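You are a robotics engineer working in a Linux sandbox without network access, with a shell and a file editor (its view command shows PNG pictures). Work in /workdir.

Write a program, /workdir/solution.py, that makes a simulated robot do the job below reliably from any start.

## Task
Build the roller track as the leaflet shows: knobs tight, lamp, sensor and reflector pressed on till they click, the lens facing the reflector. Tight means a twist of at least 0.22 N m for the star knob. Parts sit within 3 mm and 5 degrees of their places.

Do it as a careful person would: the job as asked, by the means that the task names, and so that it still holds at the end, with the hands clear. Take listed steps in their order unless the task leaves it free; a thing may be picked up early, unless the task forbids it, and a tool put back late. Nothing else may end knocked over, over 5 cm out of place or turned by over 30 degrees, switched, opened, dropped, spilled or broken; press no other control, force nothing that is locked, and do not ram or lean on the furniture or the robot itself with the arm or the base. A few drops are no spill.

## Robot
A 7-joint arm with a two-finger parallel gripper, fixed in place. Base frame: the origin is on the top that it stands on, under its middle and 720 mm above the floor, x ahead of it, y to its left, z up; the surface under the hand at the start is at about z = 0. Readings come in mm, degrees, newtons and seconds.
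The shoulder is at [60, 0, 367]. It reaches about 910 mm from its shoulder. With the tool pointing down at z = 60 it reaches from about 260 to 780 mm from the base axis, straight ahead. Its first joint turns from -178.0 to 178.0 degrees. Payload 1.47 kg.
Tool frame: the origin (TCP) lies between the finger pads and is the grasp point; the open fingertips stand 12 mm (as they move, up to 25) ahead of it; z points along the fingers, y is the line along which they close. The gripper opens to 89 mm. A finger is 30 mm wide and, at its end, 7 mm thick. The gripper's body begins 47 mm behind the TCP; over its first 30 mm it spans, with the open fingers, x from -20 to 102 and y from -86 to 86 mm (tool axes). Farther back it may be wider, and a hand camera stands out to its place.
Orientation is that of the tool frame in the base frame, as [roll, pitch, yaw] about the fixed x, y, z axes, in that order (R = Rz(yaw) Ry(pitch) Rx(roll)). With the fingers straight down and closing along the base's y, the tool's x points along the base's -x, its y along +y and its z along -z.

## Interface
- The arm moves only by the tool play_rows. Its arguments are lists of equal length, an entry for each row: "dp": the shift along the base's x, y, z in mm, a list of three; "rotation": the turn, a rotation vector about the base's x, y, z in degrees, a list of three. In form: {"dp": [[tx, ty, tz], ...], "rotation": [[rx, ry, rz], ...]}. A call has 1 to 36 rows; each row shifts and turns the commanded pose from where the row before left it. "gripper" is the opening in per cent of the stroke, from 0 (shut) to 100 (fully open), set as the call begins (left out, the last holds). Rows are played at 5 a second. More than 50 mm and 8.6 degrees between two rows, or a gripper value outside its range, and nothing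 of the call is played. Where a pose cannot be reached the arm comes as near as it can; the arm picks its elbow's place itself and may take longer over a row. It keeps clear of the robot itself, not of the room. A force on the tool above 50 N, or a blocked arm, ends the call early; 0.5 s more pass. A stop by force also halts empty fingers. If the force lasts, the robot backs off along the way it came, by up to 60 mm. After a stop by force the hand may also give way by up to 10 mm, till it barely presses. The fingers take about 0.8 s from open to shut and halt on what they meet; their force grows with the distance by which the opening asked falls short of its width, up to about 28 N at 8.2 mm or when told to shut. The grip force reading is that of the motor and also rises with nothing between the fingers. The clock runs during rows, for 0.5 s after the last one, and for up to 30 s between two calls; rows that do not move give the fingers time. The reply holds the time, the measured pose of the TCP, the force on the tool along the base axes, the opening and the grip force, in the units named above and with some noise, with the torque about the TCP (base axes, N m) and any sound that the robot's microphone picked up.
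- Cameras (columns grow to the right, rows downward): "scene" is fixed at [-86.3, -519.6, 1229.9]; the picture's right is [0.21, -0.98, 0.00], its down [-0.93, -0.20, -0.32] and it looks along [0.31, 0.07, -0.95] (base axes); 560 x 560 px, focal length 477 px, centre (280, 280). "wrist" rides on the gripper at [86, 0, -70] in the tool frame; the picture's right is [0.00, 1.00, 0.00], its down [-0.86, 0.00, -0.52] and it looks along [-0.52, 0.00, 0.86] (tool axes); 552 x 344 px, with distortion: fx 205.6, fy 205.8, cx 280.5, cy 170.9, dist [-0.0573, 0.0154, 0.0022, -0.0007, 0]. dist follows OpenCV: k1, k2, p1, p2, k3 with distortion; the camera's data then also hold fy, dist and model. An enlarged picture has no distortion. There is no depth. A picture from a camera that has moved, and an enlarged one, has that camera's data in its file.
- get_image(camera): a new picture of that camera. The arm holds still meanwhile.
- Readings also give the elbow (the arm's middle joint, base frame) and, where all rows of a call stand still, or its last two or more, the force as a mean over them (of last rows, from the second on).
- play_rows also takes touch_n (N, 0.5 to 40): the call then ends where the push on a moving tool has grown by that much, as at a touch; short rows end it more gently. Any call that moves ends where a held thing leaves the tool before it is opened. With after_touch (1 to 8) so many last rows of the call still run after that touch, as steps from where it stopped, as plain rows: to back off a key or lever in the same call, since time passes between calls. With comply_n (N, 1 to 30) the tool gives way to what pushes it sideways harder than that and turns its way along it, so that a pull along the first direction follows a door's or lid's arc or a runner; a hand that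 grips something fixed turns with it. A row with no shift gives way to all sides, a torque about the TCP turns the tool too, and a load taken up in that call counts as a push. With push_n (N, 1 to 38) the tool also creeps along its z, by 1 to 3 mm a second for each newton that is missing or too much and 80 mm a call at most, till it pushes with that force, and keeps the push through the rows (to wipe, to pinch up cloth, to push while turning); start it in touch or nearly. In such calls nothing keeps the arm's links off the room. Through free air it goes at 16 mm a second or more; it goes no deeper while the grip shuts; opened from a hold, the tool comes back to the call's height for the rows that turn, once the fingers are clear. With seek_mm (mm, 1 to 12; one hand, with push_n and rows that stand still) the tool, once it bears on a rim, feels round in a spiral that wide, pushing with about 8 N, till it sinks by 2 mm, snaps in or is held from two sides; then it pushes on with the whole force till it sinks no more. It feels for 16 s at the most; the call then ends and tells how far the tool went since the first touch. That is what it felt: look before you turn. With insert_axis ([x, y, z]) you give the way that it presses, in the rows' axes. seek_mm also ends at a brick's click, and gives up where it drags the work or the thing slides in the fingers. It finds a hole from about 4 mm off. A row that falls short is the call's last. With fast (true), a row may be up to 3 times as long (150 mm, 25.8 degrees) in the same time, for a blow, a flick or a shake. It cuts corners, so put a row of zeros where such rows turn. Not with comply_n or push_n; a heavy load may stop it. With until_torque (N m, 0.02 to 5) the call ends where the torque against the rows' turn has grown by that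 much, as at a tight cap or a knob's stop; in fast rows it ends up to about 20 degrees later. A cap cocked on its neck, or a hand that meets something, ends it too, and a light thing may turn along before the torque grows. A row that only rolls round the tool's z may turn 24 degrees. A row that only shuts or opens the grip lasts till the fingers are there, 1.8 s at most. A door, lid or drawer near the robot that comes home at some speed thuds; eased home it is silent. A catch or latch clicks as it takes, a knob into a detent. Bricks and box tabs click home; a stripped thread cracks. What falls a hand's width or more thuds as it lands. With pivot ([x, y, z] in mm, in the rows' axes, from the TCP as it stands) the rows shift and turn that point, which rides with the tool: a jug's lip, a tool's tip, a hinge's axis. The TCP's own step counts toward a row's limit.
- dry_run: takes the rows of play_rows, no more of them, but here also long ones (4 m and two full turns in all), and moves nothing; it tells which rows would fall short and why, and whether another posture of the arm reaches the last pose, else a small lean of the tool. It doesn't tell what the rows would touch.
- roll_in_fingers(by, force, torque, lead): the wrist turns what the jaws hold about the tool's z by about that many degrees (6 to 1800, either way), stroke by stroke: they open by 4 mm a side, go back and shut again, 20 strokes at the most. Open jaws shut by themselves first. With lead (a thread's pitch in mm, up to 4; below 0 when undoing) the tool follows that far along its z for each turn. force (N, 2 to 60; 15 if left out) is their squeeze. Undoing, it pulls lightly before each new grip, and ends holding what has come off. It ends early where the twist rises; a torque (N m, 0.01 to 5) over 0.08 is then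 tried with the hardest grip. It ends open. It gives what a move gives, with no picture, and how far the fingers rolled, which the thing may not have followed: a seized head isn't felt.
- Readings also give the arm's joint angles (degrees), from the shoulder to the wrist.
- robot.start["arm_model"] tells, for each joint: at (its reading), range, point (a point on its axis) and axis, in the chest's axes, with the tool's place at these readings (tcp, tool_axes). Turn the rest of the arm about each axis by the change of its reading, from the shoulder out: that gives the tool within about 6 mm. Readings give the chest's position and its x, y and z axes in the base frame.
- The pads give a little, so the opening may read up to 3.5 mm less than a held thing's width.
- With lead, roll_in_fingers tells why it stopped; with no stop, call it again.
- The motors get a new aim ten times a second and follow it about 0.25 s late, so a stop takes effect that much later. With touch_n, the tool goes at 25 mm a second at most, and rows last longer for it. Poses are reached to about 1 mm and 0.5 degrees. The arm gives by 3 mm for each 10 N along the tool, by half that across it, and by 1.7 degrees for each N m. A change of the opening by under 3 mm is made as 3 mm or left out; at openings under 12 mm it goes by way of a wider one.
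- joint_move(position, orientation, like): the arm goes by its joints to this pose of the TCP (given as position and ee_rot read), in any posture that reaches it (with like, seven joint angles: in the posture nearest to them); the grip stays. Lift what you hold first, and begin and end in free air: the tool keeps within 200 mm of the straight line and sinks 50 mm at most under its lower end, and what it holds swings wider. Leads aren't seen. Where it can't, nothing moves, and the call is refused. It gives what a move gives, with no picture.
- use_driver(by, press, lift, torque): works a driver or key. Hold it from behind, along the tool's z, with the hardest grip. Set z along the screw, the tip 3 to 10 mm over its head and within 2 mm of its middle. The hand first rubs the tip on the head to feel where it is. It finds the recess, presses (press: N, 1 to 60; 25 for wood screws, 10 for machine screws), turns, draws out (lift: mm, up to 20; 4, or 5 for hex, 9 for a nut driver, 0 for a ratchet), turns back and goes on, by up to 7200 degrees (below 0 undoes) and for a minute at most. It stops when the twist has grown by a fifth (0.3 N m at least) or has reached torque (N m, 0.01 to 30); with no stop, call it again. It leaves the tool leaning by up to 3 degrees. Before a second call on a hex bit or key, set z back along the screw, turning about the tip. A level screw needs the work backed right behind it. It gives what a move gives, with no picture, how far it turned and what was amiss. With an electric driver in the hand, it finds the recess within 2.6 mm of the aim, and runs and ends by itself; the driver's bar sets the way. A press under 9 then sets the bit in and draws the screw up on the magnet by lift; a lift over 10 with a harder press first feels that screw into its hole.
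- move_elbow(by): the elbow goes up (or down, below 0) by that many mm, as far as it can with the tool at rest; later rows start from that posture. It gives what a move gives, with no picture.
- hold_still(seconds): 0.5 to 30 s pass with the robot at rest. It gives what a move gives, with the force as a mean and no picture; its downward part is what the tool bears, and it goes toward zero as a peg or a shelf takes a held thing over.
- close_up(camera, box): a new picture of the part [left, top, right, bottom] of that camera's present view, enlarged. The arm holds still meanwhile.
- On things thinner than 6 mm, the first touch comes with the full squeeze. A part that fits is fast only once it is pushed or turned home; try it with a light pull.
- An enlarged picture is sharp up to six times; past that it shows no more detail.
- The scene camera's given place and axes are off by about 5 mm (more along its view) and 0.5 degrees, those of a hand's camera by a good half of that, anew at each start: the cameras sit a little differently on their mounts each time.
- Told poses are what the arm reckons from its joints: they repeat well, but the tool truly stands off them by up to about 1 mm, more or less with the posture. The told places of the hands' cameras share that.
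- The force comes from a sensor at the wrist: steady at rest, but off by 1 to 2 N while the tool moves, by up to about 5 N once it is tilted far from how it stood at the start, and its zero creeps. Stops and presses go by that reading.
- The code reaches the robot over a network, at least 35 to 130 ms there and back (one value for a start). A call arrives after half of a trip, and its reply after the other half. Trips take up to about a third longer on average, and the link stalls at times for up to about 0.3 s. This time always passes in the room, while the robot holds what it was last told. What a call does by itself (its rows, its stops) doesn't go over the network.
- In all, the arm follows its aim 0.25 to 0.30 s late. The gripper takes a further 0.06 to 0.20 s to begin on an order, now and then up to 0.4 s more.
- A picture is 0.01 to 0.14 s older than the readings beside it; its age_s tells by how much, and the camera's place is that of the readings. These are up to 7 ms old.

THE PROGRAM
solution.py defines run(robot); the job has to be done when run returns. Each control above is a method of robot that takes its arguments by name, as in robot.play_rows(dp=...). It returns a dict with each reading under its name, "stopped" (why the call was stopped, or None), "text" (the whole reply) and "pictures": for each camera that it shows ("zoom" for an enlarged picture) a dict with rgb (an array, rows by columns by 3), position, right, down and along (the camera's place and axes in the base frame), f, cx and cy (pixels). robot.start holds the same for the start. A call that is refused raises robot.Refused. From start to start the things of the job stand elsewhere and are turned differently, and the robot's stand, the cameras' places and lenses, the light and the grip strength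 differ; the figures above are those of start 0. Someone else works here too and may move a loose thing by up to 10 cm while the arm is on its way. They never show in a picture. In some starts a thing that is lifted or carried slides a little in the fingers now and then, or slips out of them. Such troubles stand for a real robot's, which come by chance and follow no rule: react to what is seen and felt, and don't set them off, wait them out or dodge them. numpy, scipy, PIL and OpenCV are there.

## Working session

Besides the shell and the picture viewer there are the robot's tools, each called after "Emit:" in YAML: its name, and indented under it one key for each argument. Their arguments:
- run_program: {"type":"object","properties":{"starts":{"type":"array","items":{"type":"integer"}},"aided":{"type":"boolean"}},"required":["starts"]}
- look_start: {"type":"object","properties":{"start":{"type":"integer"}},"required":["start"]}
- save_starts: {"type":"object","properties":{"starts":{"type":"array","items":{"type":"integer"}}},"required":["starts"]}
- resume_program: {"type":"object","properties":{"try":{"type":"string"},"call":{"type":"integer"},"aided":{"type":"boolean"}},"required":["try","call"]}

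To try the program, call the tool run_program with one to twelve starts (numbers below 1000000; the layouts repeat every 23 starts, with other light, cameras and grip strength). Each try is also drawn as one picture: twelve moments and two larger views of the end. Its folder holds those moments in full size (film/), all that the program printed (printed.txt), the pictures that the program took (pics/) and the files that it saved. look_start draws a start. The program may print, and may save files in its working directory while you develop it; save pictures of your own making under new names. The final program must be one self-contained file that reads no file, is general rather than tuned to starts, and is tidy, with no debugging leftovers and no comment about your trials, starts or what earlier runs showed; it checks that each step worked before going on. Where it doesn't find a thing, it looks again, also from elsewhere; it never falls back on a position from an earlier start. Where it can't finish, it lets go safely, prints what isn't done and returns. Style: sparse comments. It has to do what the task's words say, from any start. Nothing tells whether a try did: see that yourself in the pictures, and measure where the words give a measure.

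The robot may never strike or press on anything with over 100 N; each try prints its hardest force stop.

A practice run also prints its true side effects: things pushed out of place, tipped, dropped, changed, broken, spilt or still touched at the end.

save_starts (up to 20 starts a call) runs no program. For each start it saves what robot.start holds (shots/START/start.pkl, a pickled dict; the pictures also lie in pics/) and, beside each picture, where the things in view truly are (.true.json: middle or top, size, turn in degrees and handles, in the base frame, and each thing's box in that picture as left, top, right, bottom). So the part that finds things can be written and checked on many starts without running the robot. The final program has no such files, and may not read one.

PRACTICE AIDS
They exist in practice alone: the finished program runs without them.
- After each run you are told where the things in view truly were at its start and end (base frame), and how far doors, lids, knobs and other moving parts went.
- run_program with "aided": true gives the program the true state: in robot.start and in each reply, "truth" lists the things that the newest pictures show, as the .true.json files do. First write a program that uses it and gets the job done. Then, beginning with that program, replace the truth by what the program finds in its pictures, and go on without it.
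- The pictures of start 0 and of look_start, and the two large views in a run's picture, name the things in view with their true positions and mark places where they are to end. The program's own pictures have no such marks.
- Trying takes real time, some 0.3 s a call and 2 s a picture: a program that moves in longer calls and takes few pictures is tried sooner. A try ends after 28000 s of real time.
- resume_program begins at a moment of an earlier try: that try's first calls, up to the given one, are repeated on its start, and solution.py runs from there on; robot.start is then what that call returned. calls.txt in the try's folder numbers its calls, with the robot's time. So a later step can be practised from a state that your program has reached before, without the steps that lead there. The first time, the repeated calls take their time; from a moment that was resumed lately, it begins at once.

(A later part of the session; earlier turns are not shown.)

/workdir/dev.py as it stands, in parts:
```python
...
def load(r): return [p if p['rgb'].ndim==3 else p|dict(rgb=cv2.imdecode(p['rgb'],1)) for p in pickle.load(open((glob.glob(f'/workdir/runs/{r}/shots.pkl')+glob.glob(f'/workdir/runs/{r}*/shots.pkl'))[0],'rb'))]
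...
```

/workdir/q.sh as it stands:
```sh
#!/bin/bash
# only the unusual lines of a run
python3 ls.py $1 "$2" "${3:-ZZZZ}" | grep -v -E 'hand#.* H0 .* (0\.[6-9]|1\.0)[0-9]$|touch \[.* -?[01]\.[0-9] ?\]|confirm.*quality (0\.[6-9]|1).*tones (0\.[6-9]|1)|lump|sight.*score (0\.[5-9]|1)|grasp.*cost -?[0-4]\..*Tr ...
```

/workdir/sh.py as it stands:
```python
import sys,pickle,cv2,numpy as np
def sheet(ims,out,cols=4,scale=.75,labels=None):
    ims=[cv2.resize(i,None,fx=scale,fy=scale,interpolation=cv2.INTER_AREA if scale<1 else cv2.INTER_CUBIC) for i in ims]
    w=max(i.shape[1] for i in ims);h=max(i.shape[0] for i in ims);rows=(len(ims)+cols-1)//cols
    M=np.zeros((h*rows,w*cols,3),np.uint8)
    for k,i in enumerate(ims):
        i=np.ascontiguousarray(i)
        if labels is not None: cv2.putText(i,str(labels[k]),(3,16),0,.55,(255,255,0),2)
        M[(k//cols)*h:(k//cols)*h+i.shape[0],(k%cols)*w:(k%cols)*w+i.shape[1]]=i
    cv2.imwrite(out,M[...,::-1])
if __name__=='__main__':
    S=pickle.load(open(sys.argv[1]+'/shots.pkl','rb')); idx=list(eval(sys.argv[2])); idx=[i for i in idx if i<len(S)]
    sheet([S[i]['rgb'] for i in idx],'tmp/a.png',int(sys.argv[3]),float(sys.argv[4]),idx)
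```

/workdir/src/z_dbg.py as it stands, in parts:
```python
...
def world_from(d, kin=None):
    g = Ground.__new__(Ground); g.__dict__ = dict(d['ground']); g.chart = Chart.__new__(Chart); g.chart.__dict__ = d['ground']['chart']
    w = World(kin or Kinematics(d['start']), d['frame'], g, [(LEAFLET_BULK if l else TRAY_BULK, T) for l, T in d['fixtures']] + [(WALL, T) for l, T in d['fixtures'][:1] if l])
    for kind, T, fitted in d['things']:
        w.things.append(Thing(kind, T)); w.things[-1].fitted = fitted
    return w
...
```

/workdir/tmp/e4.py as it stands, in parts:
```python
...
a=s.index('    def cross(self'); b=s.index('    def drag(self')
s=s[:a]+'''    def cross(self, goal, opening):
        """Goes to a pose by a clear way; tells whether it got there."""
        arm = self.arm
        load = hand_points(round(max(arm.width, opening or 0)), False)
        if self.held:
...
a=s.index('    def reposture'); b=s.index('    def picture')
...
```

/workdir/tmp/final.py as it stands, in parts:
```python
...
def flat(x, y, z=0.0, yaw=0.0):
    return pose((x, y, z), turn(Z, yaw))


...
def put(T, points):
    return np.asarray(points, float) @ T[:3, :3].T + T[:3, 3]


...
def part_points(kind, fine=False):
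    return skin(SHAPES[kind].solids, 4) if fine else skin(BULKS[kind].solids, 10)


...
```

View /workdir/runs/027_start35/film.png

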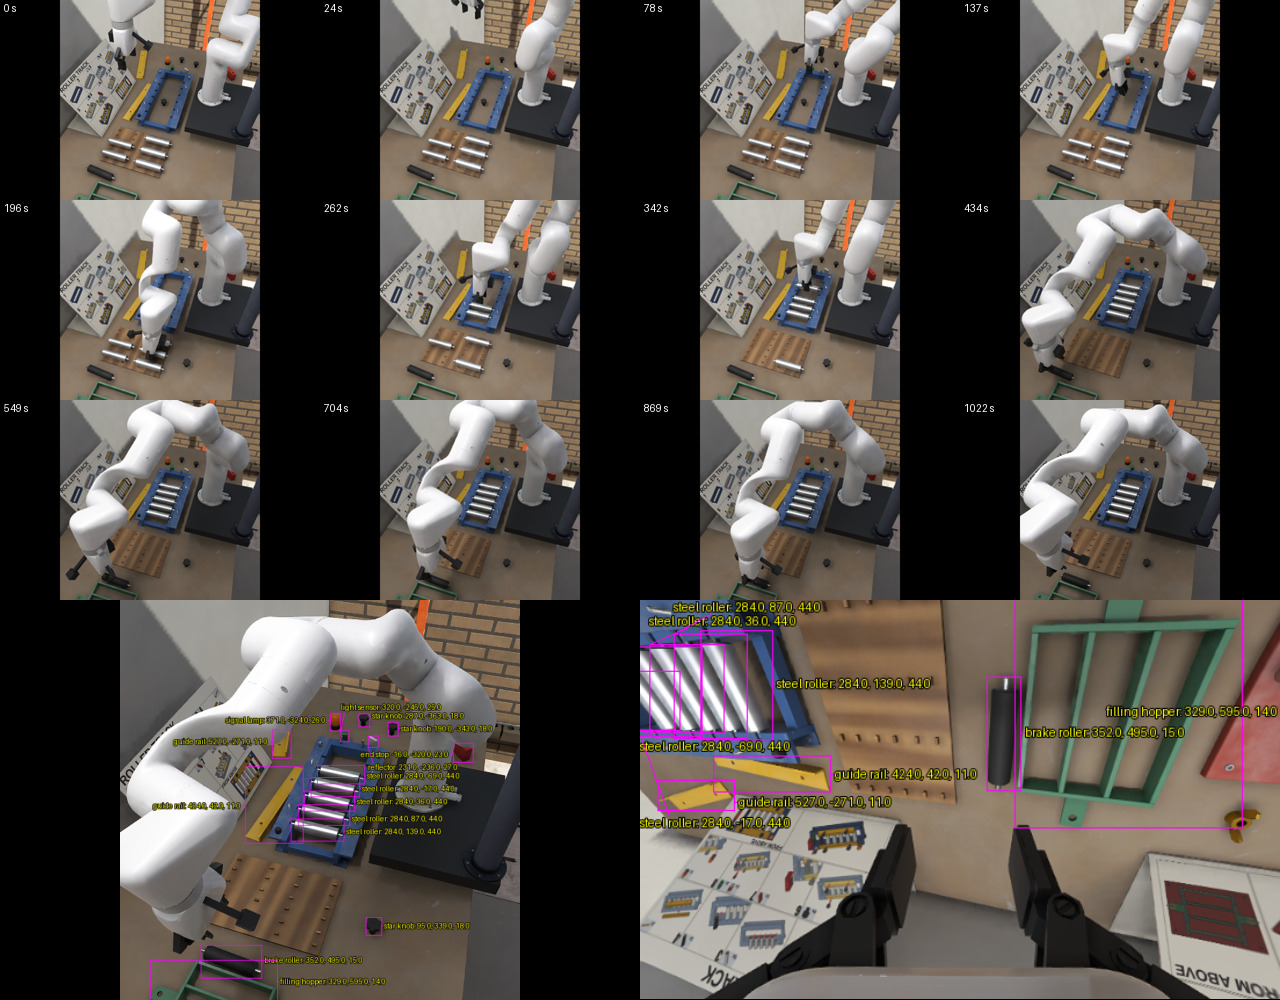

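```bash
cd /workdir; cat ls.py; awk '/^STEP 5/{p=1} p' runs/027_start35/log.txt | grep -v -E "lump|# picture|joint|hold_|known|check" | grep -E -B3 "TROUBLE|grasp|sight" | cut -c1-220 | head -90
```

```text
import sys,glob,re
f=glob.glob(f'runs/{sys.argv[1]}/log.txt')[0]; a=sys.argv[2] if len(sys.argv)>2 else ''; b=sys.argv[3] if len(sys.argv)>3 else None
on=not a; hand=[]; pic=0; last=None
for l in open(f):
    l=l.rstrip()
    if a and not on and re.search(a,l): on=True
    elif on and b and re.search(b,l): break
    if l.startswith('    # '): pic=l.split()[-1]; continue
    if not on: continue
    if l.startswith('    . '):
        m=re.search(r'q\[[^\]]*\](.*)',l); t=m.group(1).strip()
        t=re.sub(r"\{'stops so far[^}]*\}",'',t)
        if t and 'move_' not in l and 'as much as was asked' not in t and 'torque grew' not in t: print('   !',l.split()[1],t[:150])
        continue
    if l.startswith('  in hand'):
        m=re.search(r'change \[(.*)\] score (.*)',l); hand.append((float(m.group(2))-(0,.07,.12)[len(hand)],len(hand),m.group(1).split(),m.group(2)))
        if len(hand)==3: h=max(hand); print(f'  hand#{pic} H{h[1]} {" ".join(h[2])} {h[3]}'); hand=[]
        continue
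    if re.match(r'\s+(cand|check|calibrate|leaflet|tray|turned from)|  File|    [a-z~^]',l): continue
    if l.startswith('  known'): print(' known',len(re.findall(r"\('",l))); continue
    l=re.sub(r'(\d\.\d)\d{3,}',r'\1',l); l=re.sub(r'\s+',' ',l).replace('[ ','[')
    if l.startswith(' grasp'):
        k=l.split(' cost')[0]
        if last==k: continue
        last=k
    elif not l.startswith(' sight'): last=None
    print(re.sub(r'^ (sight|confirm)',rf' \1#{pic}',l)[:(420 if 'known' in l else 170)])
STEP 5 brake roller calls 182 t 422.6
  grasp brake roller cost 0.1 hold [0. 0. 0.] open 52 direct True z [-0.01  0.   -1.  ] rest 0
    . 433.3 play_ [135.5 551.2 -17.4] {'gripper': 58.4} p[428.3 483.0 103.1] r[180.0 1.0 -4.8] F[0.1 0.7 0.1] T[-0.09 0.01 0.0] w52.1/0.1 q[48 44 6 92 -4 45 60]  
  sight brake roller [425.4 483.1  14. ] moved [ 0.8 -0.2 -0.4 -0.  -0.3 -0.3] score 0.90
  grasp brake roller cost 0.1 hold [0. 0. 0.] open 52 direct True z [-0.02  0.   -1.  ] rest 0
--
    . 442.5 play_ [-1.2 -0.3 -44.5] {'touch_n': 6} p[425.9 483.0 27.7] r[-179.9 1.0 -5.3] F[-0.1 0.4 0.1] T[-0.05 0.0 0.0] w52.1/0.0 q[48 53 5 90 -5 37 61]  
    . 443.9 play_ [0.0 0.0 0.0] {'gripper': 0.0} p[425.9 482.7 27.5] r[180.0 1.0 -5.3] F[0.11 0.42 0.11] T[-0.09 0.02 0.04] w7.9/26.1 q[48 53 5 90 -5 37 61]  
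    . 445.4 play_ [0.0 0.0 0.0] {'gripper': 58.4} p[425.7 482.9 27.5] r[-180.0 1.0 -5.2] F[0.1 0.6 -0.09] T[-0.09 -0.01 0.01] w51.5/0.0 q[48 53 5 90 -5 37 60]  
TROUBLE the fingers missed the brake roller
--
    . 638.5 play_ [-32.5 -27.1 -0.4] {'gripper': 100.0} p[-39.5 -320.1 166.3] r[179.9 -0.2 -107.3] F[-0.2 0.5 -0.2] T[-0.06 -0.01 0.0] w88.4/0.0 q[-96 -8 -12 156 -3 31 2]  
    . 643.8 play_ [-10.9 39.5 -0.5] {'gripper': 100.0} p[-49.9 -280.6 165.8] r[-179.8 0.2 137.8] F[-0.1 0.7 -0.6] T[-0.09 0.0 0.0] w88.4/0.0 q[-113 -14 2 163 1 31 110]  
  examined end stop [ -14.8 -320.7   22.5] up [0. 0. 1.] yaw -51 [1.0, 0.02]
  grasp brake roller cost 0.3 hold [0. 0. 0.] open 52 direct True z [ 0. -0. -1.] rest 0
    . 660.8 play_ [515.6 105.1 134.0] {'gripper': 58.4} p[465.3 -175.2 300.3] r[179.7 0.2 -16.7] F[0.2 0.4 -0.3] T[-0.07 0.05 0.0] w51.5/0.1 q[-50 -4 27 125 2 58 -8]  
    . 667.5 play_ [-114.1 670.5 -196.5] {'gripper': 58.4} p[350.8 494.7 103.6] r[-179.9 0.2 177.1] F[-0.1 0.5 -0.6] T[-0.06 0.02 0.01] w51.5/0.0 q[18 53 51 100 -51 53 -87]  
    . 668.8 move_  {'by': 200} p[351.1 494.0 103.6] r[-180.0 0.2 177.0] F[-0.3 0.6 -0.4] T[-0.07 -0.03 -0.01] w51.5/0.0 q[41 40 21 102 -21 41 -104]  {'out of reach approached as far as the arm can': 'row 1'}
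  sight brake roller [351.6 495.2  14.3] moved [-0.   0.3 -0.6  0.  -1.   0. ] score 0.93
  grasp brake roller cost 0.1 hold [0. 0. 0.] open 52 direct True z [ 0.02 -0.   -1.  ] rest 0
    . 672.8 play_ [-0.9 1.1 -0.7] {'gripper': 58.4} p[350.1 495.4 103.4] r[179.8 0.9 177.1] F[0.0 0.2 -0.6] T[-0.02 0.03 0.0] w51.5/0.0 q[41 40 20 103 -21 41 -103]  
    . 674.8 play_ [0.5 -0.1 -30.5] {'touch_n': 6} p[350.9 495.5 72.5] r[179.8 0.9 177.0] F[-0.2 0.6 -0.4] T[-0.07 0.0 0.0] w51.5/0.0 q[42 44 19 102 -23 38 -102]  
    . 676.9 play_ [0.5 -0.3 -44.6] {'touch_n': 6} p[351.1 495.9 50.1] r[179.6 1.3 177.5] F[0.2 -0.3 1.5] T[-0.05 0.05 0.0] w51.5/0.0 q[43 46 18 101 -25 35 -101] stopped in row 5: the force on the tool changed by as much 
TROUBLE the fingers met something
--
    . 702.4 play_ [-37.4 -19.4 -0.0] {'gripper': 100.0} p[326.6 497.1 154.3] r[179.9 0.4 174.5] F[0.2 0.3 -0.6] T[-0.04 0.05 0.0] w88.4/0.1 q[28 38 39 104 -31 49 -92]  
    . 703.6 move_  {'by': 200} p[327.5 497.5 155.0] r[179.9 0.4 174.5] F[0.2 0.8 -0.6] T[-0.1 0.06 0.0] w88.4/0.1 q[46 32 17 105 -13 45 -104]  {'out of reach approached as far as the arm can': 'row 1'}
  examined brake roller [351.7 495.   14.7] up [-0. -0.  1.] yaw -3 [0.93, 0.0]
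  grasp brake roller cost 0.8 hold [0. 0. 0.] open 52 direct True z [-0.  0. -1.] rest 0
    . 716.4 play_ [24.9 -2.6 -51.3] {'gripper': 58.4} p[351.4 494.9 102.2] r[-179.8 0.0 -2.7] F[0.2 0.7 -0.5] T[-0.09 0.05 0.01] w51.5/0.1 q[75 40 -17 102 17 40 51]  
  sight brake roller [351.7 494.7  14.2] moved [ 0.  -0.3 -0.6 -0.   0.8  0.3] score 0.90
  grasp brake roller cost 0.0 hold [0. 0. 0.] open 52 direct True z [-0.02  0.   -1.  ] rest 0
    . 720.7 play_ [1.9 -0.4 0.4] {'gripper': 58.4} p[352.0 494.9 102.4] r[179.9 1.0 -2.5] F[0.0 0.6 -0.5] T[-0.07 0.03 0.0] w51.5/0.1 q[74 40 -17 102 18 42 50]  
    . 722.6 play_ [0.6 -0.2 -29.6] {'touch_n': 6} p[353.8 494.8 72.6] r[179.8 1.0 -2.6] F[0.1 0.4 -0.6] T[-0.05 0.04 0.0] w51.5/0.0 q[73 44 -16 101 18 39 50]  
    . 724.7 play_ [-1.9 -0.1 -44.7] {'touch_n': 6} p[353.3 495.5 50.6] r[-179.6 0.9 -2.5] F[-0.2 0.7 -0.4] T[-0.09 0.0 0.0] w51.5/0.1 q[72 46 -14 100 19 36 49] stopped in row 5: the force on the tool changed by as much a
TROUBLE the fingers met something
--
    . 750.3 play_ [1.8 -42.5 0.4] {'gripper': 100.0} p[365.7 473.9 153.9] r[179.9 0.0 -55.8] F[0.2 0.2 -0.6] T[-0.02 0.06 0.01] w88.4/0.0 q[93 39 -42 104 33 50 92]  
    . 751.5 move_  {'by': 200} p[365.5 474.5 154.1] r[179.9 0.0 -55.7] F[0.4 0.6 -0.7] T[-0.07 0.08 0.0] w88.4/0.1 q[82 34 -28 105 21 47 99]  {'out of reach approached as far as the arm can': 'row 1'}
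  examined brake roller [351.7 495.   15. ] up [0. 0. 1.] yaw 177 [0.93, 0.0]
  grasp brake roller cost 2.4 hold [15.  0.  0.] open 52 direct True z [-0.  0. -1.] rest 0
    . 762.2 play_ [-29.0 21.5 -50.3] {'gripper': 58.4} p[336.4 495.5 103.8] r[179.9 0.1 -2.8] F[0.1 0.6 0.1] T[-0.06 0.03 0.0] w51.5/0.0 q[74 38 -14 104 14 40 55]  
  sight brake roller [351.8 494.6  14.6] moved [-0.2  0.4 -0.4  0.  -0.5  0.2] score 0.97
  grasp brake roller cost 1.5 hold [-15.   0.   0.] open 52 direct True z [-0.01  0.   -1.  ] rest 0
    . 767.2 play_ [31.0 -1.6 -0.9] {'gripper': 58.4} p[367.0 494.2 102.4] r[-179.7 0.3 -2.3] F[0.3 0.7 -0.3] T[-0.09 0.06 0.0] w51.5/0.1 q[70 40 -14 101 14 41 51]  
  sight brake roller [351.7 494.7  14.1] moved [ 0.1 -0.1 -0.5 -0.  -0.6 -0.1] score 0.89
  grasp brake roller cost 1.6 hold [-15.   0.   0.] open 52 direct True z [-0.02  0.   -1.  ] rest 0
    . 772.5 play_ [1.3 -0.3 0.0] {'gripper': 58.4} p[369.7 494.0 102.4] r[180.0 1.2 -2.8] F[0.2 0.6 -0.7] T[-0.09 0.05 0.0] w51.5/0.1 q[69 41 -13 99 14 42 51]  
    . 774.5 play_ [-1.8 -0.0 -30.0] {'touch_n': 6} p[367.8 493.5 71.8] r[179.9 1.2 -2.8] F[0.3 0.1 -0.7] T[-0.01 0.06 0.01] w51.5/0.1 q[69 44 -12 99 15 39 51]  
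    . 776.6 play_ [-0.8 0.5 -44.4] {'touch_n': 6} p[366.9 494.7 49.9] r[-179.9 1.2 -2.7] F[-0.7 -0.4 1.5] T[-0.03 0.03 0.01] w51.5/0.0 q[68 47 -11 98 16 37 50] stopped in row 5: the force on the tool changed by as much a
TROUBLE the fingers met something
--
    . 802.2 play_ [1.1 -42.6 0.4] {'gripper': 100.0} p[365.5 473.9 153.2] r[179.8 -0.2 -55.9] F[0.4 0.7 -0.9] T[-0.1 0.07 0.0] w88.4/0.1 q[90 37 -38 104 29 49 94]  
    . 803.5 move_  {'by': 200} p[366.2 473.6 153.8] r[179.9 -0.2 -56.0] F[0.3 0.5 -0.8] T[-0.07 0.07 0.0] w88.4/0.0 q[73 32 -18 105 13 45 104]  {'out of reach approached as far as the arm can': 'row 1'}
  examined brake roller [351.6 494.7  14.8] up [ 0. -0.  1.] yaw -3 [0.94, 0.01]
  grasp brake roller cost 2.4 hold [-15.   0.   0.] open 52 direct True z [ 0. -0. -1.] rest 0
    . 813.3 play_ [-29.6 21.9 -50.1] {'gripper': 58.4} p[336.5 496.1 104.3] r[179.8 0.0 -2.6] F[0.5 0.3 -0.5] T[-0.04 0.08 0.0] w51.5/0.0 q[66 37 -6 104 5 39 60]  
  sight brake roller [352.1 494.8  14.6] moved [ 0.5  0.1 -0.3  0.   0.6  0.1] score 0.94
  grasp brake roller cost 2.7 hold [-15.   0.   0.] open 52 direct True z [-0.01  0.   -1.  ] rest 0
    . 817.6 play_ [1.4 -0.6 2.0] {'gripper': 58.4} p[337.5 495.3 105.6] r[-179.9 0.6 -2.7] F[0.3 0.4 -1.3] T[-0.05 0.06 0.0] w51.5/0.0 q[65 37 -5 104 6 39 59]  
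    . 819.6 play_ [0.2 0.2 -29.2] {'touch_n': 6} p[337.8 495.3 76.4] r[-179.9 0.6 -2.7] F[0.4 0.5 -0.5] T[-0.07 0.08 0.01] w51.5/0.1 q[65 40 -4 104 6 36 59]  
    . 822.0 play_ [-0.6 0.2 -45.0] {'touch_n': 6} p[337.7 496.4 49.9] r[-179.8 0.3 -2.8] F[1.1 -0.5 1.0] T[-0.03 0.08 -0.03] w51.5/0.1 q[65 44 -4 103 6 33 59] stopped in row 5: the force on the tool changed by as much as
TROUBLE the fingers met something
--
    . 847.9 play_ [1.5 -42.4 -0.0] {'gripper': 100.0} p[365.5 473.9 154.8] r[-180.0 0.3 -55.4] F[0.5 0.9 -1.1] T[-0.13 0.09 0.0] w88.4/0.0 q[83 34 -29 105 23 47 98]  
    . 848.9 move_  {'by': 200} p[365.8 473.7 154.4] r[179.9 0.3 -55.3] F[0.1 0.9 -1.0] T[-0.13 0.03 0.0] w88.4/0.0 q[77 32 -22 105 17 46 101]  {'out of reach approached as far as the arm can': 'row 1'}
  examined brake roller [351.6 494.7  14.9] up [-0.  0.  1.] yaw 177 [0.94, 0.01]
  grasp brake roller cost 2.7 hold [-15.   0.   0.] open 52 direct True z [ 0. -0. -1.] rest 0
    . 862.7 play_ [0.6 20.2 -50.9] {'gripper': 58.4} p[365.8 495.4 102.0] r[179.9 0.0 177.1] F[0.5 0.8 -0.6] T[-0.12 0.09 0.0] w51.5/0.0 q[37 42 24 100 -24 43 -104]  
  sight brake roller [351.3 495.1  14.3] moved [ 0.3 -0.4 -0.6 -0.   1.5  0.1] score 0.94
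  grasp brake roller cost 1.6 hold [15.  0.  0.] open 52 direct True z [ 0.03 -0.   -1.  ] rest 0
    . 867.6 play_ [-32.1 0.7 0.4] {'gripper': 58.4} p[334.9 496.1 102.8] r[-179.8 1.4 177.3] F[0.4 0.5 -1.0] T[-0.07 0.07 0.0] w51.5/0.0 q[40 40 24 104 -25 41 -99]  
  sight brake roller [351.5 495.2  14.5] moved [-0.2 -0.1  0.2 -0.  -0.5  0. ] score 0.91
  grasp brake roller cost 1.6 hold [15.  0.  0.] open 52 direct True z [ 0.02 -0.   -1.  ] rest 0
    . 872.8 play_ [-0.1 -0.1 0.2] {'gripper': 58.4} p[333.9 495.9 102.5] r[-179.8 1.4 177.3] F[0.4 0.5 -0.8] T[-0.08 0.09 0.0] w51.5/0.0 q[40 40 24 104 -25 41 -99]  
    . 874.7 play_ [1.4 0.1 -29.6] {'touch_n': 6} p[335.0 495.6 73.0] r[179.8 1.2 177.3] F[0.5 0.6 -1.0] T[-0.11 0.09 0.0] w51.5/0.1 q[40 43 22 104 -27 37 -98]  
    . 876.8 play_ [1.2 0.3 -45.1] {'touch_n': 6} p[336.5 496.7 50.5] r[179.6 1.1 177.3] F[0.5 0.9 -1.0] T[-0.15 0.09 0.0] w51.5/0.1 q[41 46 21 103 -28 35 -98] stopped in row 5: the force on the tool changed by as much as
TROUBLE the fingers met something
--
    . 902.4 play_ [-37.8 -19.1 -0.3] {'gripper': 100.0} p[326.5 498.0 154.8] r[-179.9 0.0 174.7] F[0.3 0.7 -1.1] T[-0.1 0.06 -0.01] w88.4/0.1 q[26 39 42 103 -33 50 -92]  
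    . 903.5 move_  {'by': 200} p[327.2 497.8 154.8] r[-179.9 0.0 174.6] F[0.5 0.7 -1.1] T[-0.11 0.09 0.0] w88.4/0.0 q[40 33 24 104 -18 46 -101]  {'out of reach approached as far as the arm can': 'row 1'}
  examined brake roller [351.8 495.   15.1] up [-0. -0.  1.] yaw -3 [0.93, 0.0]
  grasp brake roller cost 1.9 hold [15.  0.  0.] open 52 direct True z [-0.  0. -1.] rest 0
    . 912.2 play_ [40.2 -3.7 -50.8] {'gripper': 58.4} p[367.1 494.7 104.1] r[179.9 -0.3 177.0] F[0.3 0.9 -0.6] T[-0.12 0.05 0.0] w51.5/0.1 q[39 42 22 100 -21 43 -106]  
  sight brake roller [351.5 494.9  14. ] moved [-0.4 -0.1 -1.2 -0.  -1.9  0.1] score 0.93
  grasp brake roller cost 2.2 hold [0. 0. 0.] open 52 direct True z [ 0.24 -0.01 -0.97] rest 0
    . 916.9 play_ [-37.1 1.9 -0.6] {'gripper': 58.4} p[329.5 496.2 102.7] r[-179.7 13.7 177.5] F[0.4 0.7 -0.9] T[-0.11 0.04 -0.03] w51.5/0.1 q[52 36 13 109 -36 36 -86]  
  sight brake roller [351.8 495.2  14.8] moved [0.4 0.3 0.9 0.  1.2 0.1] score 0.92
  grasp brake roller cost 2.1 hold [15.  0.  0.] open 52 direct True z [ 0.01 -0.   -1.  ] rest 0
    . 921.7 play_ [36.2 -1.8 0.8] {'gripper': 58.4} p[366.5 493.9 104.1] r[179.9 0.6 177.4] F[0.1 0.5 -1.0] T[-0.08 0.02 0.0] w51.5/0.0 q[39 41 22 101 -22 42 -105]  
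```

```bash
cd /workdir; for s in 37 38 39 42 45; do echo "=== $s"; ./q.sh 027_start$s 'STEP 0' | grep -v "twists" | head -48; done
```

```text
=== 37
[0 steel roller]
 grasp end stop cost 0.8 h[30.] open 46 direct False z [0. -0. -1.] rest 0
 park end stop at [104. 489. 0.] up [0. 0. 1.] z [0. -0. -1.]
 grasp star knob cost 1.4 h[28.] open 52 direct False z [-0. -0. -1.] rest 0
 park star knob at [-16. 449. 0.] up [0. 0. 1.] z [-0. -0. -1.]
[4 steel roller]
 grasp steel roller cost 6.0 h[0.] open 62 direct True z [0.06 0.28 -0.96] rest 0
[6 guide rail]
 hand#56 H0 0.3 -0.1 -1.1 -0.1 0.26
 hand#58 H0 -1.0 0.0 -0.1 0.3 0.36
 touch [-0.2 0.3 15.3]
 felt [0.0 -1.5 10.4]
 hand#60 H0 0.1 0.3 -0.0 -0.0 0.39
 touch [-1.2e-02 -9.7e-02 1.5e+01]
 felt [-0.0 -1.4 10.3]
 hand#62 H0 -0.1 0.1 -0.3 -1.3 0.35
 touch [0.3 -1.2 17.4]
 felt [0.7 -1.8 13.7]
 hand#64 H0 1.8 0.2 0.2 0.6 0.35
 touch [0.2 1.7 16.3]
 felt [0.4 0.3 11.3]
 hand#66 H0 0.9 0.1 -0.1 -0.8 0.36
 touch [1.4 0.6 16.7]
 felt [2.4 -0.7 12.4]
 hand#68 H0 -2.1 0.1 0.2 -0.3 0.36
 touch [-1.1 -0.2 17.6]
 felt [-1.1 -1.1 12.6]
TROUBLE the guide rail won't go on
 hand#70 H0 0.8 0.1 0.1 -1.4 0.32
 park guide rail at [474. -101. 0.] up [0. 0. 1.] z [0.05 0.01 -1. ]
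 hand#72 H0 -0.3 0.5 -0.1 -0.7 0.27
[7 guide rail]
 examined guide rail [401.9 -123. 27.3] up [-0.19 -0.43 -0.88] yaw 13 [0.67, 0.67, 0.42, 0.42]
 grasp guide rail cost 53.9 h[5.5] open 67 direct False z [-0.03 0.2 -0.98] rest 1.5
 examined guide rail [383.4 -130.1 39.5] up [0.19 0.01 0.98] yaw -167 [0.91, 0.38]
[8 star knob]
[9 star knob]
[10 star knob]
[11 star knob]
[13 reflector calls]
 hand#113 H1 -0.6 0.3 -0.4 -0.8 0.66
 hand#114 H0 -0.7 0.0 -0.3 -0.0 0.59
 felt [-1.0 0.4 1.2]
   ! 1458.7 {'heard': 'snap'}
[14 light sensor]
   ! 1499.8 {'heard': 'snap'}
[15 signal lamp]
 hand#121 H0 -1.3 0.9 -0.0 -0.0 0.56
=== 38
[1 steel roller]
 unwind [18. -16. -53. 118. -13. 72. -32.]
[3 steel roller]
 grasp steel roller cost 5.4 h[0.] open 39 direct True z [-0.29 0. -0.96] rest 0
[5 brake roller]
 examined brake roller [206. -85.4 15.1] up [-0. 0. 1.] yaw 12 [0.85, 0.84]
 grasp brake roller cost 20.5 hold [75. 0. 0.] open 17 direct False z [-0.03 0.14 -0.99] rest 0
 hand#48 H1 0.0 0.6 -5.4 -25.4 0.87
 park brake roller at [533. 181. 15.] up [0. 0. 1.] z [0.3 -0.3 -0.9]
 unwind [-78. 18. 124. 118. -16. 73. 88.]
 examined brake roller [533.5 182. 14.4] up [-0. 0. 1.] yaw 135 [0.94, 0.0]
[8 star knob]
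[9 star knob]
 touch [0.1 -0.7 5.7 ]
[10 star knob]
[11 star knob]
[12 end stop]
 sight#81 end stop [84.7 -264.4 22.5] moved [0. 0. 0. 0. 0. 0.] score 0.00
 examined end stop [114.4 -196.8 22.5] up [0. 0. 1.] yaw -173 [0.93, 0.32]
[13 reflector calls]
 touch [-0.8 0.3 2.8]
   ! 1331.6 {'heard': 'snap'}
[14 light sensor]
 hand#94 H1 -3.7 0.1 4.1 4.9 0.67
 touch [1.0 -0.5 4.0]
   ! 1373.0 {'heard': 'snap'}
[15 signal lamp]
 hand#99 H0 1.5 -0.5 -1.7 0.0 0.44
   ! 1415.0 {'heard': 'snap'}
=== 39
[0 steel roller]
 grasp steel roller cost 7.7 hold [-15. 0. 0.] open 39 direct True z [0.27 -0.05 -0.96] rest 0
 unwind [100. -17. -53. 118. -14. 73. -50.]
[4 steel roller]
 examined steel roller [248.3 218.1 14.2] up [0. 0. 1.] yaw 176 [0.63, 0.63]
 grasp steel roller cost 18.9 hold [75. 0. 0.] open 17 direct False z [-0.02 -0.27 -0.96] rest 0
 hand#43 H0 -0.3 0.6 0.5 0.6 0.46
 park steel roller at [73. 410. 15.] up [0. 0. 1.] z [-0. -0.01 -1. ]
   ! 402.0  9: the held thing left the tool
TROUBLE the steel roller slipped out
 examined steel roller [171.2 387.8 15.7] up [0.03 0. 1. ] yaw -97 [0.51, 0.0]
 sight#53 steel roller [171.7 388.1 15.2] moved [-0.4 0.5 -0.5 0. 1.3 1.1] score 0.49
[5 brake roller]
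 unwind [22. -18. -56. 118. -15. 73. -16.]
[8 star knob]
[9 star knob]
[10 star knob]
[11 star knob]
[13 reflector calls]
 touch [-0.4 0.0 3.7]
   ! 1455.9 {'heard': 'snap'}
[15 signal lamp]
 hand#98 H0 -1.6 -0.1 0.9 0.0 0.55
 hand#99 H0 0.7 -0.4 0.1 -0.0 0.58
   ! 1530.9 {'heard': 'snap'}
=== 42
[0 steel roller]
 grasp signal lamp cost 1.6 h[28.] open 52 direct False z [-0.07 -0.07 -0.99] rest 0
 hand#28 H1 -6.6 -0.2 9.4 -0.8 0.66
 park signal lamp at [82. 401. 0.] up [0. 0. 1.] z [-0.02 -0.09 -1. ]
 grasp star knob cost 1.2 h[28.] open 52 direct False z [-0.01 -0.1 -0.99] rest 0
 park star knob at [102. 501. 0.] up [0. 0. 1.] z [-0. -0.11 -0.99]
[3 steel roller]
 examined steel roller [244.9 471.1 20.7] up [0.01 0. 1. ] yaw 180 [0.76, 0.0]
[4 steel roller]
 examined steel roller [244.9 533. 20.5] up [0.01 0. 1. ] yaw 180 [0.64, 0.0]
[8 star knob]
 felt [1.5 -0.8 5.6 ]
[9 star knob]
[10 star knob]
[11 star knob]
 felt [-0.1 -1.8 5.5]
[13 reflector calls]
   ! 1632.2 {'heard': 'snap'}
[14 light sensor]
   ! 1672.1 {'heard': 'snap'}
[15 signal lamp]
 unwind [-34. 26. 115. 117. -24. 76. -92.]
 examined signal lamp [82.9 408.5 26.3] up [0. 0. 1.] yaw -90 [0.79, 0.08]
 hand#104 H0 0.4 0.3 0.0 -0.0 0.56
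   ! 1736.2 {'heard': 'snap'}
=== 45
[0 steel roller]
 grasp guide rail cost 3.6 hold [0. -20. 14.] open 13 direct False z [-0.1 -0.01 -0.99] rest 0
 park guide rail at [84. 500. 0.] up [0. 0. 1.] z [-0. -0.01 -1. ]
   ! 164.2  6: the held thing left the tool
TROUBLE the steel roller slipped out
 examined steel roller [265.9 524.9 17.7] up [0.06 0. 1. ] yaw 169 [0.54, 0.54]
[3 steel roller]
 grasp steel roller cost 7.1 hold [-15. 0. 0.] open 62 direct True z [-0.03 0.28 -0.96] rest 0
   ! 368.1  6: the held thing left the tool
TROUBLE the steel roller slipped out
 examined steel roller [406.5 678.8 22.6] up [-0.02 -0. 1. ] yaw -21 [0.65, 0.64]
[4 steel roller]
 drag steel roller cost 14.1 by [-25. 5. 0.]
 sight#60 steel roller [265.4 523.9 16.1] moved [0.2 1. -1.6 0. 0.5 0.1] score 0.43
 examined steel roller [245.7 518.2 15. ] up [0. 0. 1.] yaw 178 [0.54, 0.54]
 drag steel roller cost 16.8 by [-70. 3. 0.]
 sight#64 steel roller [245.3 517.3 12.9] moved [0.3 1. -2.1 -0. 0.4 -0.1] score 0.45
 examined steel roller [177.2 525. 14.6] up [0. 0. 1.] yaw 179 [0.53, 0.52]
 sight#68 steel roller [177.2 525.3 14.6] moved [0.1 -0.2 0.1 0. 0.2 0.2] score 0.49
[6 guide rail]
 touch [0.4 -0.0 15.8]
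[8 star knob]
[9 star knob]
[10 star knob]
[11 star knob]
[13 reflector calls]
   ! 1489.5 {'heard': 'snap'}
[14 light sensor]
 grasp light sensor cost 7.5 h[38.] open 44 direct False z [-0.03 -0.21 -0.98] rest 0
 park light sensor at [104. 342. 0.] up [0. 0. 1.] z [-0. -0.21 -0.98]
 hand#110 H0 -0.2 0.5 0.1 -0.0 0.56
   ! 1558.1 {'heard': 'snap'}
[15 signal lamp]
 hand#117 H0 1.5 -0.4 -0.9 -0.0 0.56
   ! 1608.8 {'heard': 'snap'}
```

```bash
cd /workdir; grep -c snap runs/027_start*/log.txt; awk '/^STEP 6/{p=1} /^STEP 8/{p=0} p' runs/027_start37/log.txt | grep -v -E "^    \.|lump" | cut -c1-170 | head -70; cat fs.py
```

```text
runs/027_start35/log.txt:0
runs/027_start37/log.txt:3
runs/027_start38/log.txt:3
runs/027_start39/log.txt:3
runs/027_start42/log.txt:3
runs/027_start45/log.txt:3
STEP 6 guide rail calls 202 t 422.4
  grasp guide rail cost 1.9 hold [  0. -20.  14.] open 26 direct True z [-0.  0. -1.] rest 0
    # picture 54
  sight guide rail [447.8  21.4  11. ] moved [-0.2 -0.8  0.   0.   0.  -0.1] score 1.00
  grasp guide rail cost 1.1 hold [  0. -20.  14.] open 26 direct True z [-0.  0. -1.] rest 0
    # picture 55
    # picture 56
  hand#56 H0 0.3 -0.1 -1.1 -0.1 0.26
    # picture 57
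    # picture 58
  hand#58 H0 -1.0 0.0 -0.1 0.3 0.36
  touch [-0.20341768  0.34103694 15.38373741]
  felt [ 0.01573544 -1.5099059  10.48581291]
    # picture 59
    # picture 60
  hand#60 H0 0.1 0.3 -0.0 -0.0 0.39
  touch [-1.27291841e-02 -9.73548517e-02  1.55582126e+01]
  felt [-0.06740247 -1.43356525 10.39585828]
    # picture 61
    # picture 62
  hand#62 H0 -0.1 0.1 -0.3 -1.3 0.35
  touch [ 0.38599206 -1.20956569 17.48642594]
  felt [ 0.71357105 -1.83586085 13.73750125]
    # picture 63
    # picture 64
  hand#64 H0 1.8 0.2 0.2 0.6 0.35
  touch [ 0.23453062  1.70332654 16.37772973]
  felt [ 0.477949    0.39869327 11.33497755]
    # picture 65
    # picture 66
  hand#66 H0 0.9 0.1 -0.1 -0.8 0.36
  touch [ 1.44051265  0.60351708 16.79825627]
  felt [ 2.42974354 -0.76843799 12.46761167]
    # picture 67
    # picture 68
  hand#68 H0 -2.1 0.1 0.2 -0.3 0.36
  touch [-1.10963276 -0.27397592 17.63343974]
  felt [-1.16960931 -1.10288111 12.63632066]
TROUBLE the guide rail won't go on
    # picture 69
    # picture 70
  hand#70 H0 0.8 0.1 0.1 -1.4 0.32
  park guide rail at [ 474. -101.    0.] up [0. 0. 1.] z [ 0.05  0.01 -1.  ]
    # picture 71
    # picture 72
  hand#72 H0 -0.3 0.5 -0.1 -0.7 0.27
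    # picture 73
    # picture 74
    # picture 75
    # picture 76
  check guide rail [432. 383.  11.] score 0.87
  check light sensor [185.  27.  25.] score 0.75
  check star knob [130. 288.  18.] score 0.94
  known [('rail', 474, -101, 11, -165, 0.99), ('rail', 433, 384, 11, -83, 0.87), ('stop', 104, 489, 23, -90, 0.95), ('lamp', 359, -24, 26, 0, 0.85), ('sensor', 186, 27, 2
  grasp guide rail cost 3.4 hold [  0. -20.  14.] open 13 direct True z [-0.1  -0.01 -0.99] rest 0
    # picture 77
  sight guide rail [431.6 383.5  11. ] moved [-0.1 -1.1  0.   0.   0.  -0. ] score 0.92
  grasp guide rail cost 3.0 hold [  0. -20.  14.] open 13 direct True z [-0.1  -0.01 -0.99] rest 0
    # picture 78
  hand#78 H0 -0.7 -0.1 -1.4 -0.0 0.99
    # picture 79
  hand#79 H0 0.1 0.1 -0.2 -0.4 0.99
  touch [0.55624591 0.1091596  1.15210661]
    # picture 80
  confirm guide rail off [-0.1  0.9  0.   0.   0.   0. ] quality 1.00 tones 0.97
STEP 7 guide rail calls 295 t 613.0
    # picture 81
    # picture 82
    # picture 83
  examined guide rail [ 401.9 -123.    27.3] up [-0.19 -0.43 -0.88] yaw 13 [0.67, 0.67, 0.42, 0.42]
import sys,glob,cv2
from sh import sheet
d=glob.glob(f'runs/{sys.argv[1]}')[0]; idx=list(eval(sys.argv[2])); ims=[];lab=[]
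import os
for i in idx:
    f=f'{d}/fit{i:03d}.jpg'
    if os.path.exists(f):
        im=cv2.imread(f)[...,::-1]; s=min(552/im.shape[1],400/im.shape[0]); ims.append(cv2.resize(im,None,fx=s,fy=s,interpolation=cv2.INTER_AREA)); lab.append(i)
sheet(ims,'tmp/a.png',int(sys.argv[3]),float(sys.argv[4]),lab)
```

```bash
cd /workdir; python3 fs.py 027_start37 "[54,56,58,60,72,81,82,83,78]" 3 0.8; awk '/^STEP 6/{p=1} /^STEP 8/{p=0} p' runs/027_start37/log.txt | sed -n '1,22p' | cut -c1-190;  awk '/^STEP 7/{p=1} /^STEP 8/{p=0} p' runs/027_start37/log.txt | grep -v -E "^    \." | cut -c1-190
```

```text
STEP 6 guide rail calls 202 t 422.4
  grasp guide rail cost 1.9 hold [  0. -20.  14.] open 26 direct True z [-0.  0. -1.] rest 0
    . 427.7 play_ [143.6 -158.7 -12.5] {'gripper': 29.2} p[428.9 20.5 108.6] r[-179.8 0.1 90.4] F[-0.2 0.1 0.2] T[0.0 -0.04 -0.01] w25.9/0.1 q[10 9 -6 150 3 21 -89]  
    . 428.8 hold_  {'seconds': 0.5} p[428.6 20.9 108.6] r[-179.8 0.1 90.3] F[-0.25 0.13 0.22] T[-0.01 -0.03 -0.02] w25.9/0.0 q[10 9 -6 150 3 21 -89]  
    # picture 54
  sight guide rail [447.8  21.4  11. ] moved [-0.2 -0.8  0.   0.   0.  -0.1] score 1.00
  grasp guide rail cost 1.1 hold [  0. -20.  14.] open 26 direct True z [-0.  0. -1.] rest 0
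    . 430.1 play_ [-0.8 0.3 -0.0] {'gripper': 29.2} p[427.0 20.5 108.4] r[179.7 0.0 90.3] F[-0.1 0.2 0.2] T[-0.01 -0.02 -0.01] w25.9/0.0 q[10 9 -6 150 3 20 -89]  
    . 432.1 play_ [0.8 0.7 -29.8] {'touch_n': 6} p[428.7 21.7 78.9] r[-179.9 -0.2 90.4] F[-0.1 0.1 0.2] T[0.0 -0.01 -0.02] w25.9/0.1 q[9 15 -4 149 5 16 -91]  
    . 434.6 play_ [-0.9 -0.5 -45.3] {'touch_n': 6} p[427.6 21.6 33.3] r[-179.9 -0.2 90.4] F[-0.1 0.1 0.4] T[0.01 -0.01 -0.01] w25.9/0.0 q[6 25 -2 147 7 8 -92]  
    . 436.1 play_ [0.0 0.0 0.0] {'gripper': 0.0} p[427.4 21.8 33.5] r[-179.9 -0.3 90.4] F[0.06 0.1 0.88] T[0.19 0.05 -0.01] w3.8/26.1 q[6 25 -1 148 7 7 -93]  
    . 439.8 play_ [0.0 0.0 75.0] {'touch_n': 12} p[426.9 21.8 108.3] r[-179.9 -0.3 90.3] F[0.1 0.0 -1.8] T[0.21 0.04 -0.02] w3.8/26.7 q[9 9 -5 150 3 21 -89]  
    . 440.8 hold_  {'seconds': 0.5} p[427.1 21.9 108.3] r[-179.9 -0.3 90.3] F[0.13 0.01 -1.82] T[0.2 0.05 -0.02] w3.8/26.2 q[9 9 -5 150 3 21 -89]  
    # picture 55
    # picture 56
  hand#56 H0 0.3 -0.1 -1.1 -0.1 0.26
    . 446.6 play_ [-83.6 286.5 14.2] {} p[344.0 308.4 122.5] r[180.0 0.0 90.2] F[0.2 0.0 -1.8] T[0.22 0.05 -0.01] w3.8/26.3 q[41 14 6 140 -3 27 -41]  
    . 447.6 hold_  {'seconds': 0.5} p[344.2 308.1 122.5] r[180.0 0.0 90.2] F[0.02 -0.1 -1.63] T[0.23 0.03 -0.02] w3.8/25.7 q[41 14 6 140 -3 27 -41]  
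    # picture 57
    # picture 58
  hand#58 H0 -1.0 0.0 -0.1 0.3 0.36
    . 452.1 play_ [-0.7 1.4 -8.1] {} p[343.1 309.4 114.4] r[179.9 0.1 89.8] F[-0.2 -0.1 -1.6] T[0.22 0.01 -0.01] w3.8/26.0 q[42 15 6 140 -4 26 -40]  
STEP 7 guide rail calls 295 t 613.0
    # picture 81
    # picture 82
    # picture 83
   lump guide rail [ 402. -123.   27.] up [-0.19 -0.43 -0.88] fill 0.66 score 0.67 others [(0.65, 2), (0.6, 0), (0.55, 0), (0.42, 2)]
   lump guide rail [ 383. -114.   54.] up [ 0.21  0.98 -0.04] fill 0.72 score 0.42 others [(0.4, 2), (0.39, 0), (0.38, 0), (0.29, 1.5)]
   lump guide rail [ 402. -123.   27.] up [-0.19 -0.43 -0.88] fill 0.66 score 0.67 others [(0.65, 2), (0.6, 0), (0.55, 0), (0.42, 2)]
   lump guide rail [ 383. -114.   54.] up [ 0.21  0.98 -0.04] fill 0.72 score 0.42 others [(0.4, 2), (0.39, 0), (0.38, 0), (0.29, 1.5)]
  examined guide rail [ 401.9 -123.    27.3] up [-0.19 -0.43 -0.88] yaw 13 [0.67, 0.67, 0.42, 0.42]
  grasp guide rail cost 53.9 hold [0.  0.  5.5] open 67 direct False z [-0.03  0.2  -0.98] rest 1.5
    # picture 84
  sight guide rail [ 417.5 -119.5   27.3] moved [15.7 -1.2 -2.8 -0.  -0.1 -0.1] score 0.64
    # picture 85
    # picture 86
    # picture 87
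   lump guide rail [ 383. -130.   40.] up [0.19 0.01 0.98] fill 0.75 score 0.91 others [(0.69, 2), (0.58, 2), (0.49, 2), (0.35, 0)]
   lump guide rail [ 306. -154.   45.] up [0.1  0.03 0.99] fill 0.60 score 0.38 others [(0.37, 2), (0.36, 1), (0.35, 2), (0.34, 0.5)]
  examined guide rail [ 383.4 -130.1   39.5] up [0.19 0.01 0.98] yaw -167 [0.91, 0.38]
  grasp guide rail cost 2.9 hold [  0. -20.  14.] open 26 direct True z [-0.09 -0.03 -1.  ] rest 0
    # picture 88
  sight guide rail [ 383.4 -130.    39.5] moved [-0.1 -0.1  0.  -0.  -0.  -0. ] score 1.00
  grasp guide rail cost 2.1 hold [  0. -20.  14.] open 26 direct True z [-0.09 -0.03 -1.  ] rest 0
    # picture 89
  hand#89 H0 -0.4 -0.2 -0.7 0.0 0.99
    # picture 90
  hand#90 H0 -0.1 -0.1 0.0 -0.3 0.99
  touch [0.37090361 0.66294735 1.36944592]
    # picture 91
  confirm guide rail off [ 0.4 -0.4  0.   0.   0.  -0.4] quality 1.00 tones 0.99
```

View /workdir/tmp/a.png

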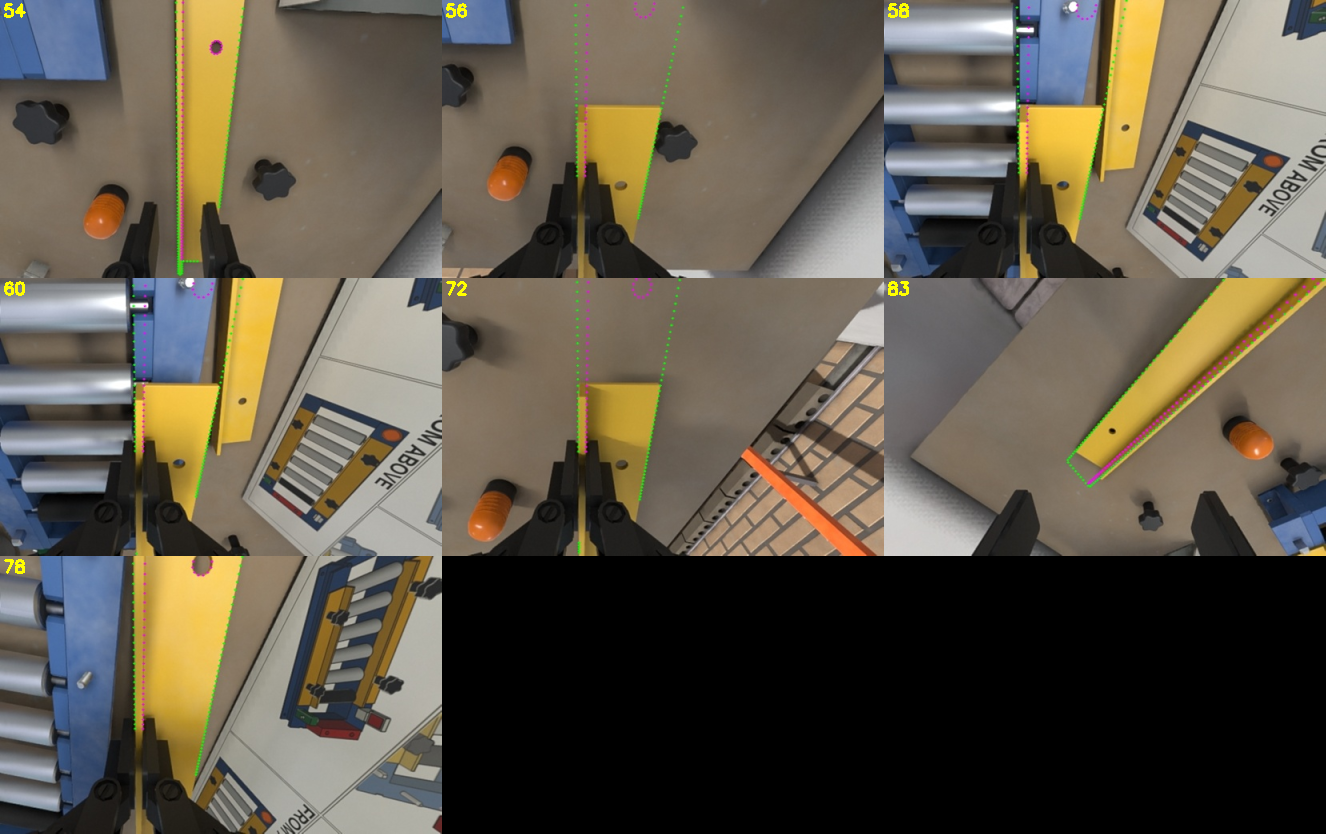

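```bash
cd /workdir; cat > t46.py <<'E'
from sim import *
d=pickle.load(open('runs/027_start35/state05.pkl','rb')); w=world_from(d)
g=w.ground
im=np.dstack([g.top*90+g.unknown*60, g.top*90+np.clip(g.clutter*3,0,160), g.top*90]).astype('u1')
for t in w.things:
    for p in t.points: 
        c=((p[:2]-g.chart.origin)/5).round().astype(int); im[c[1],c[0]]=(255,0,0)
for p in put(flat(352,495,15,-3),part_points('brake roller')):
    c=((p[:2]-g.chart.origin)/5).round().astype(int); im[c[1],c[0],2]=255
cv2.imwrite('tmp/a.png',cv2.resize(im[::-1,:,::-1],None,fx=3,fy=3,interpolation=cv2.INTER_NEAREST)[:,200:800])
E
python3 t46.py
```

```text
(no output)
```

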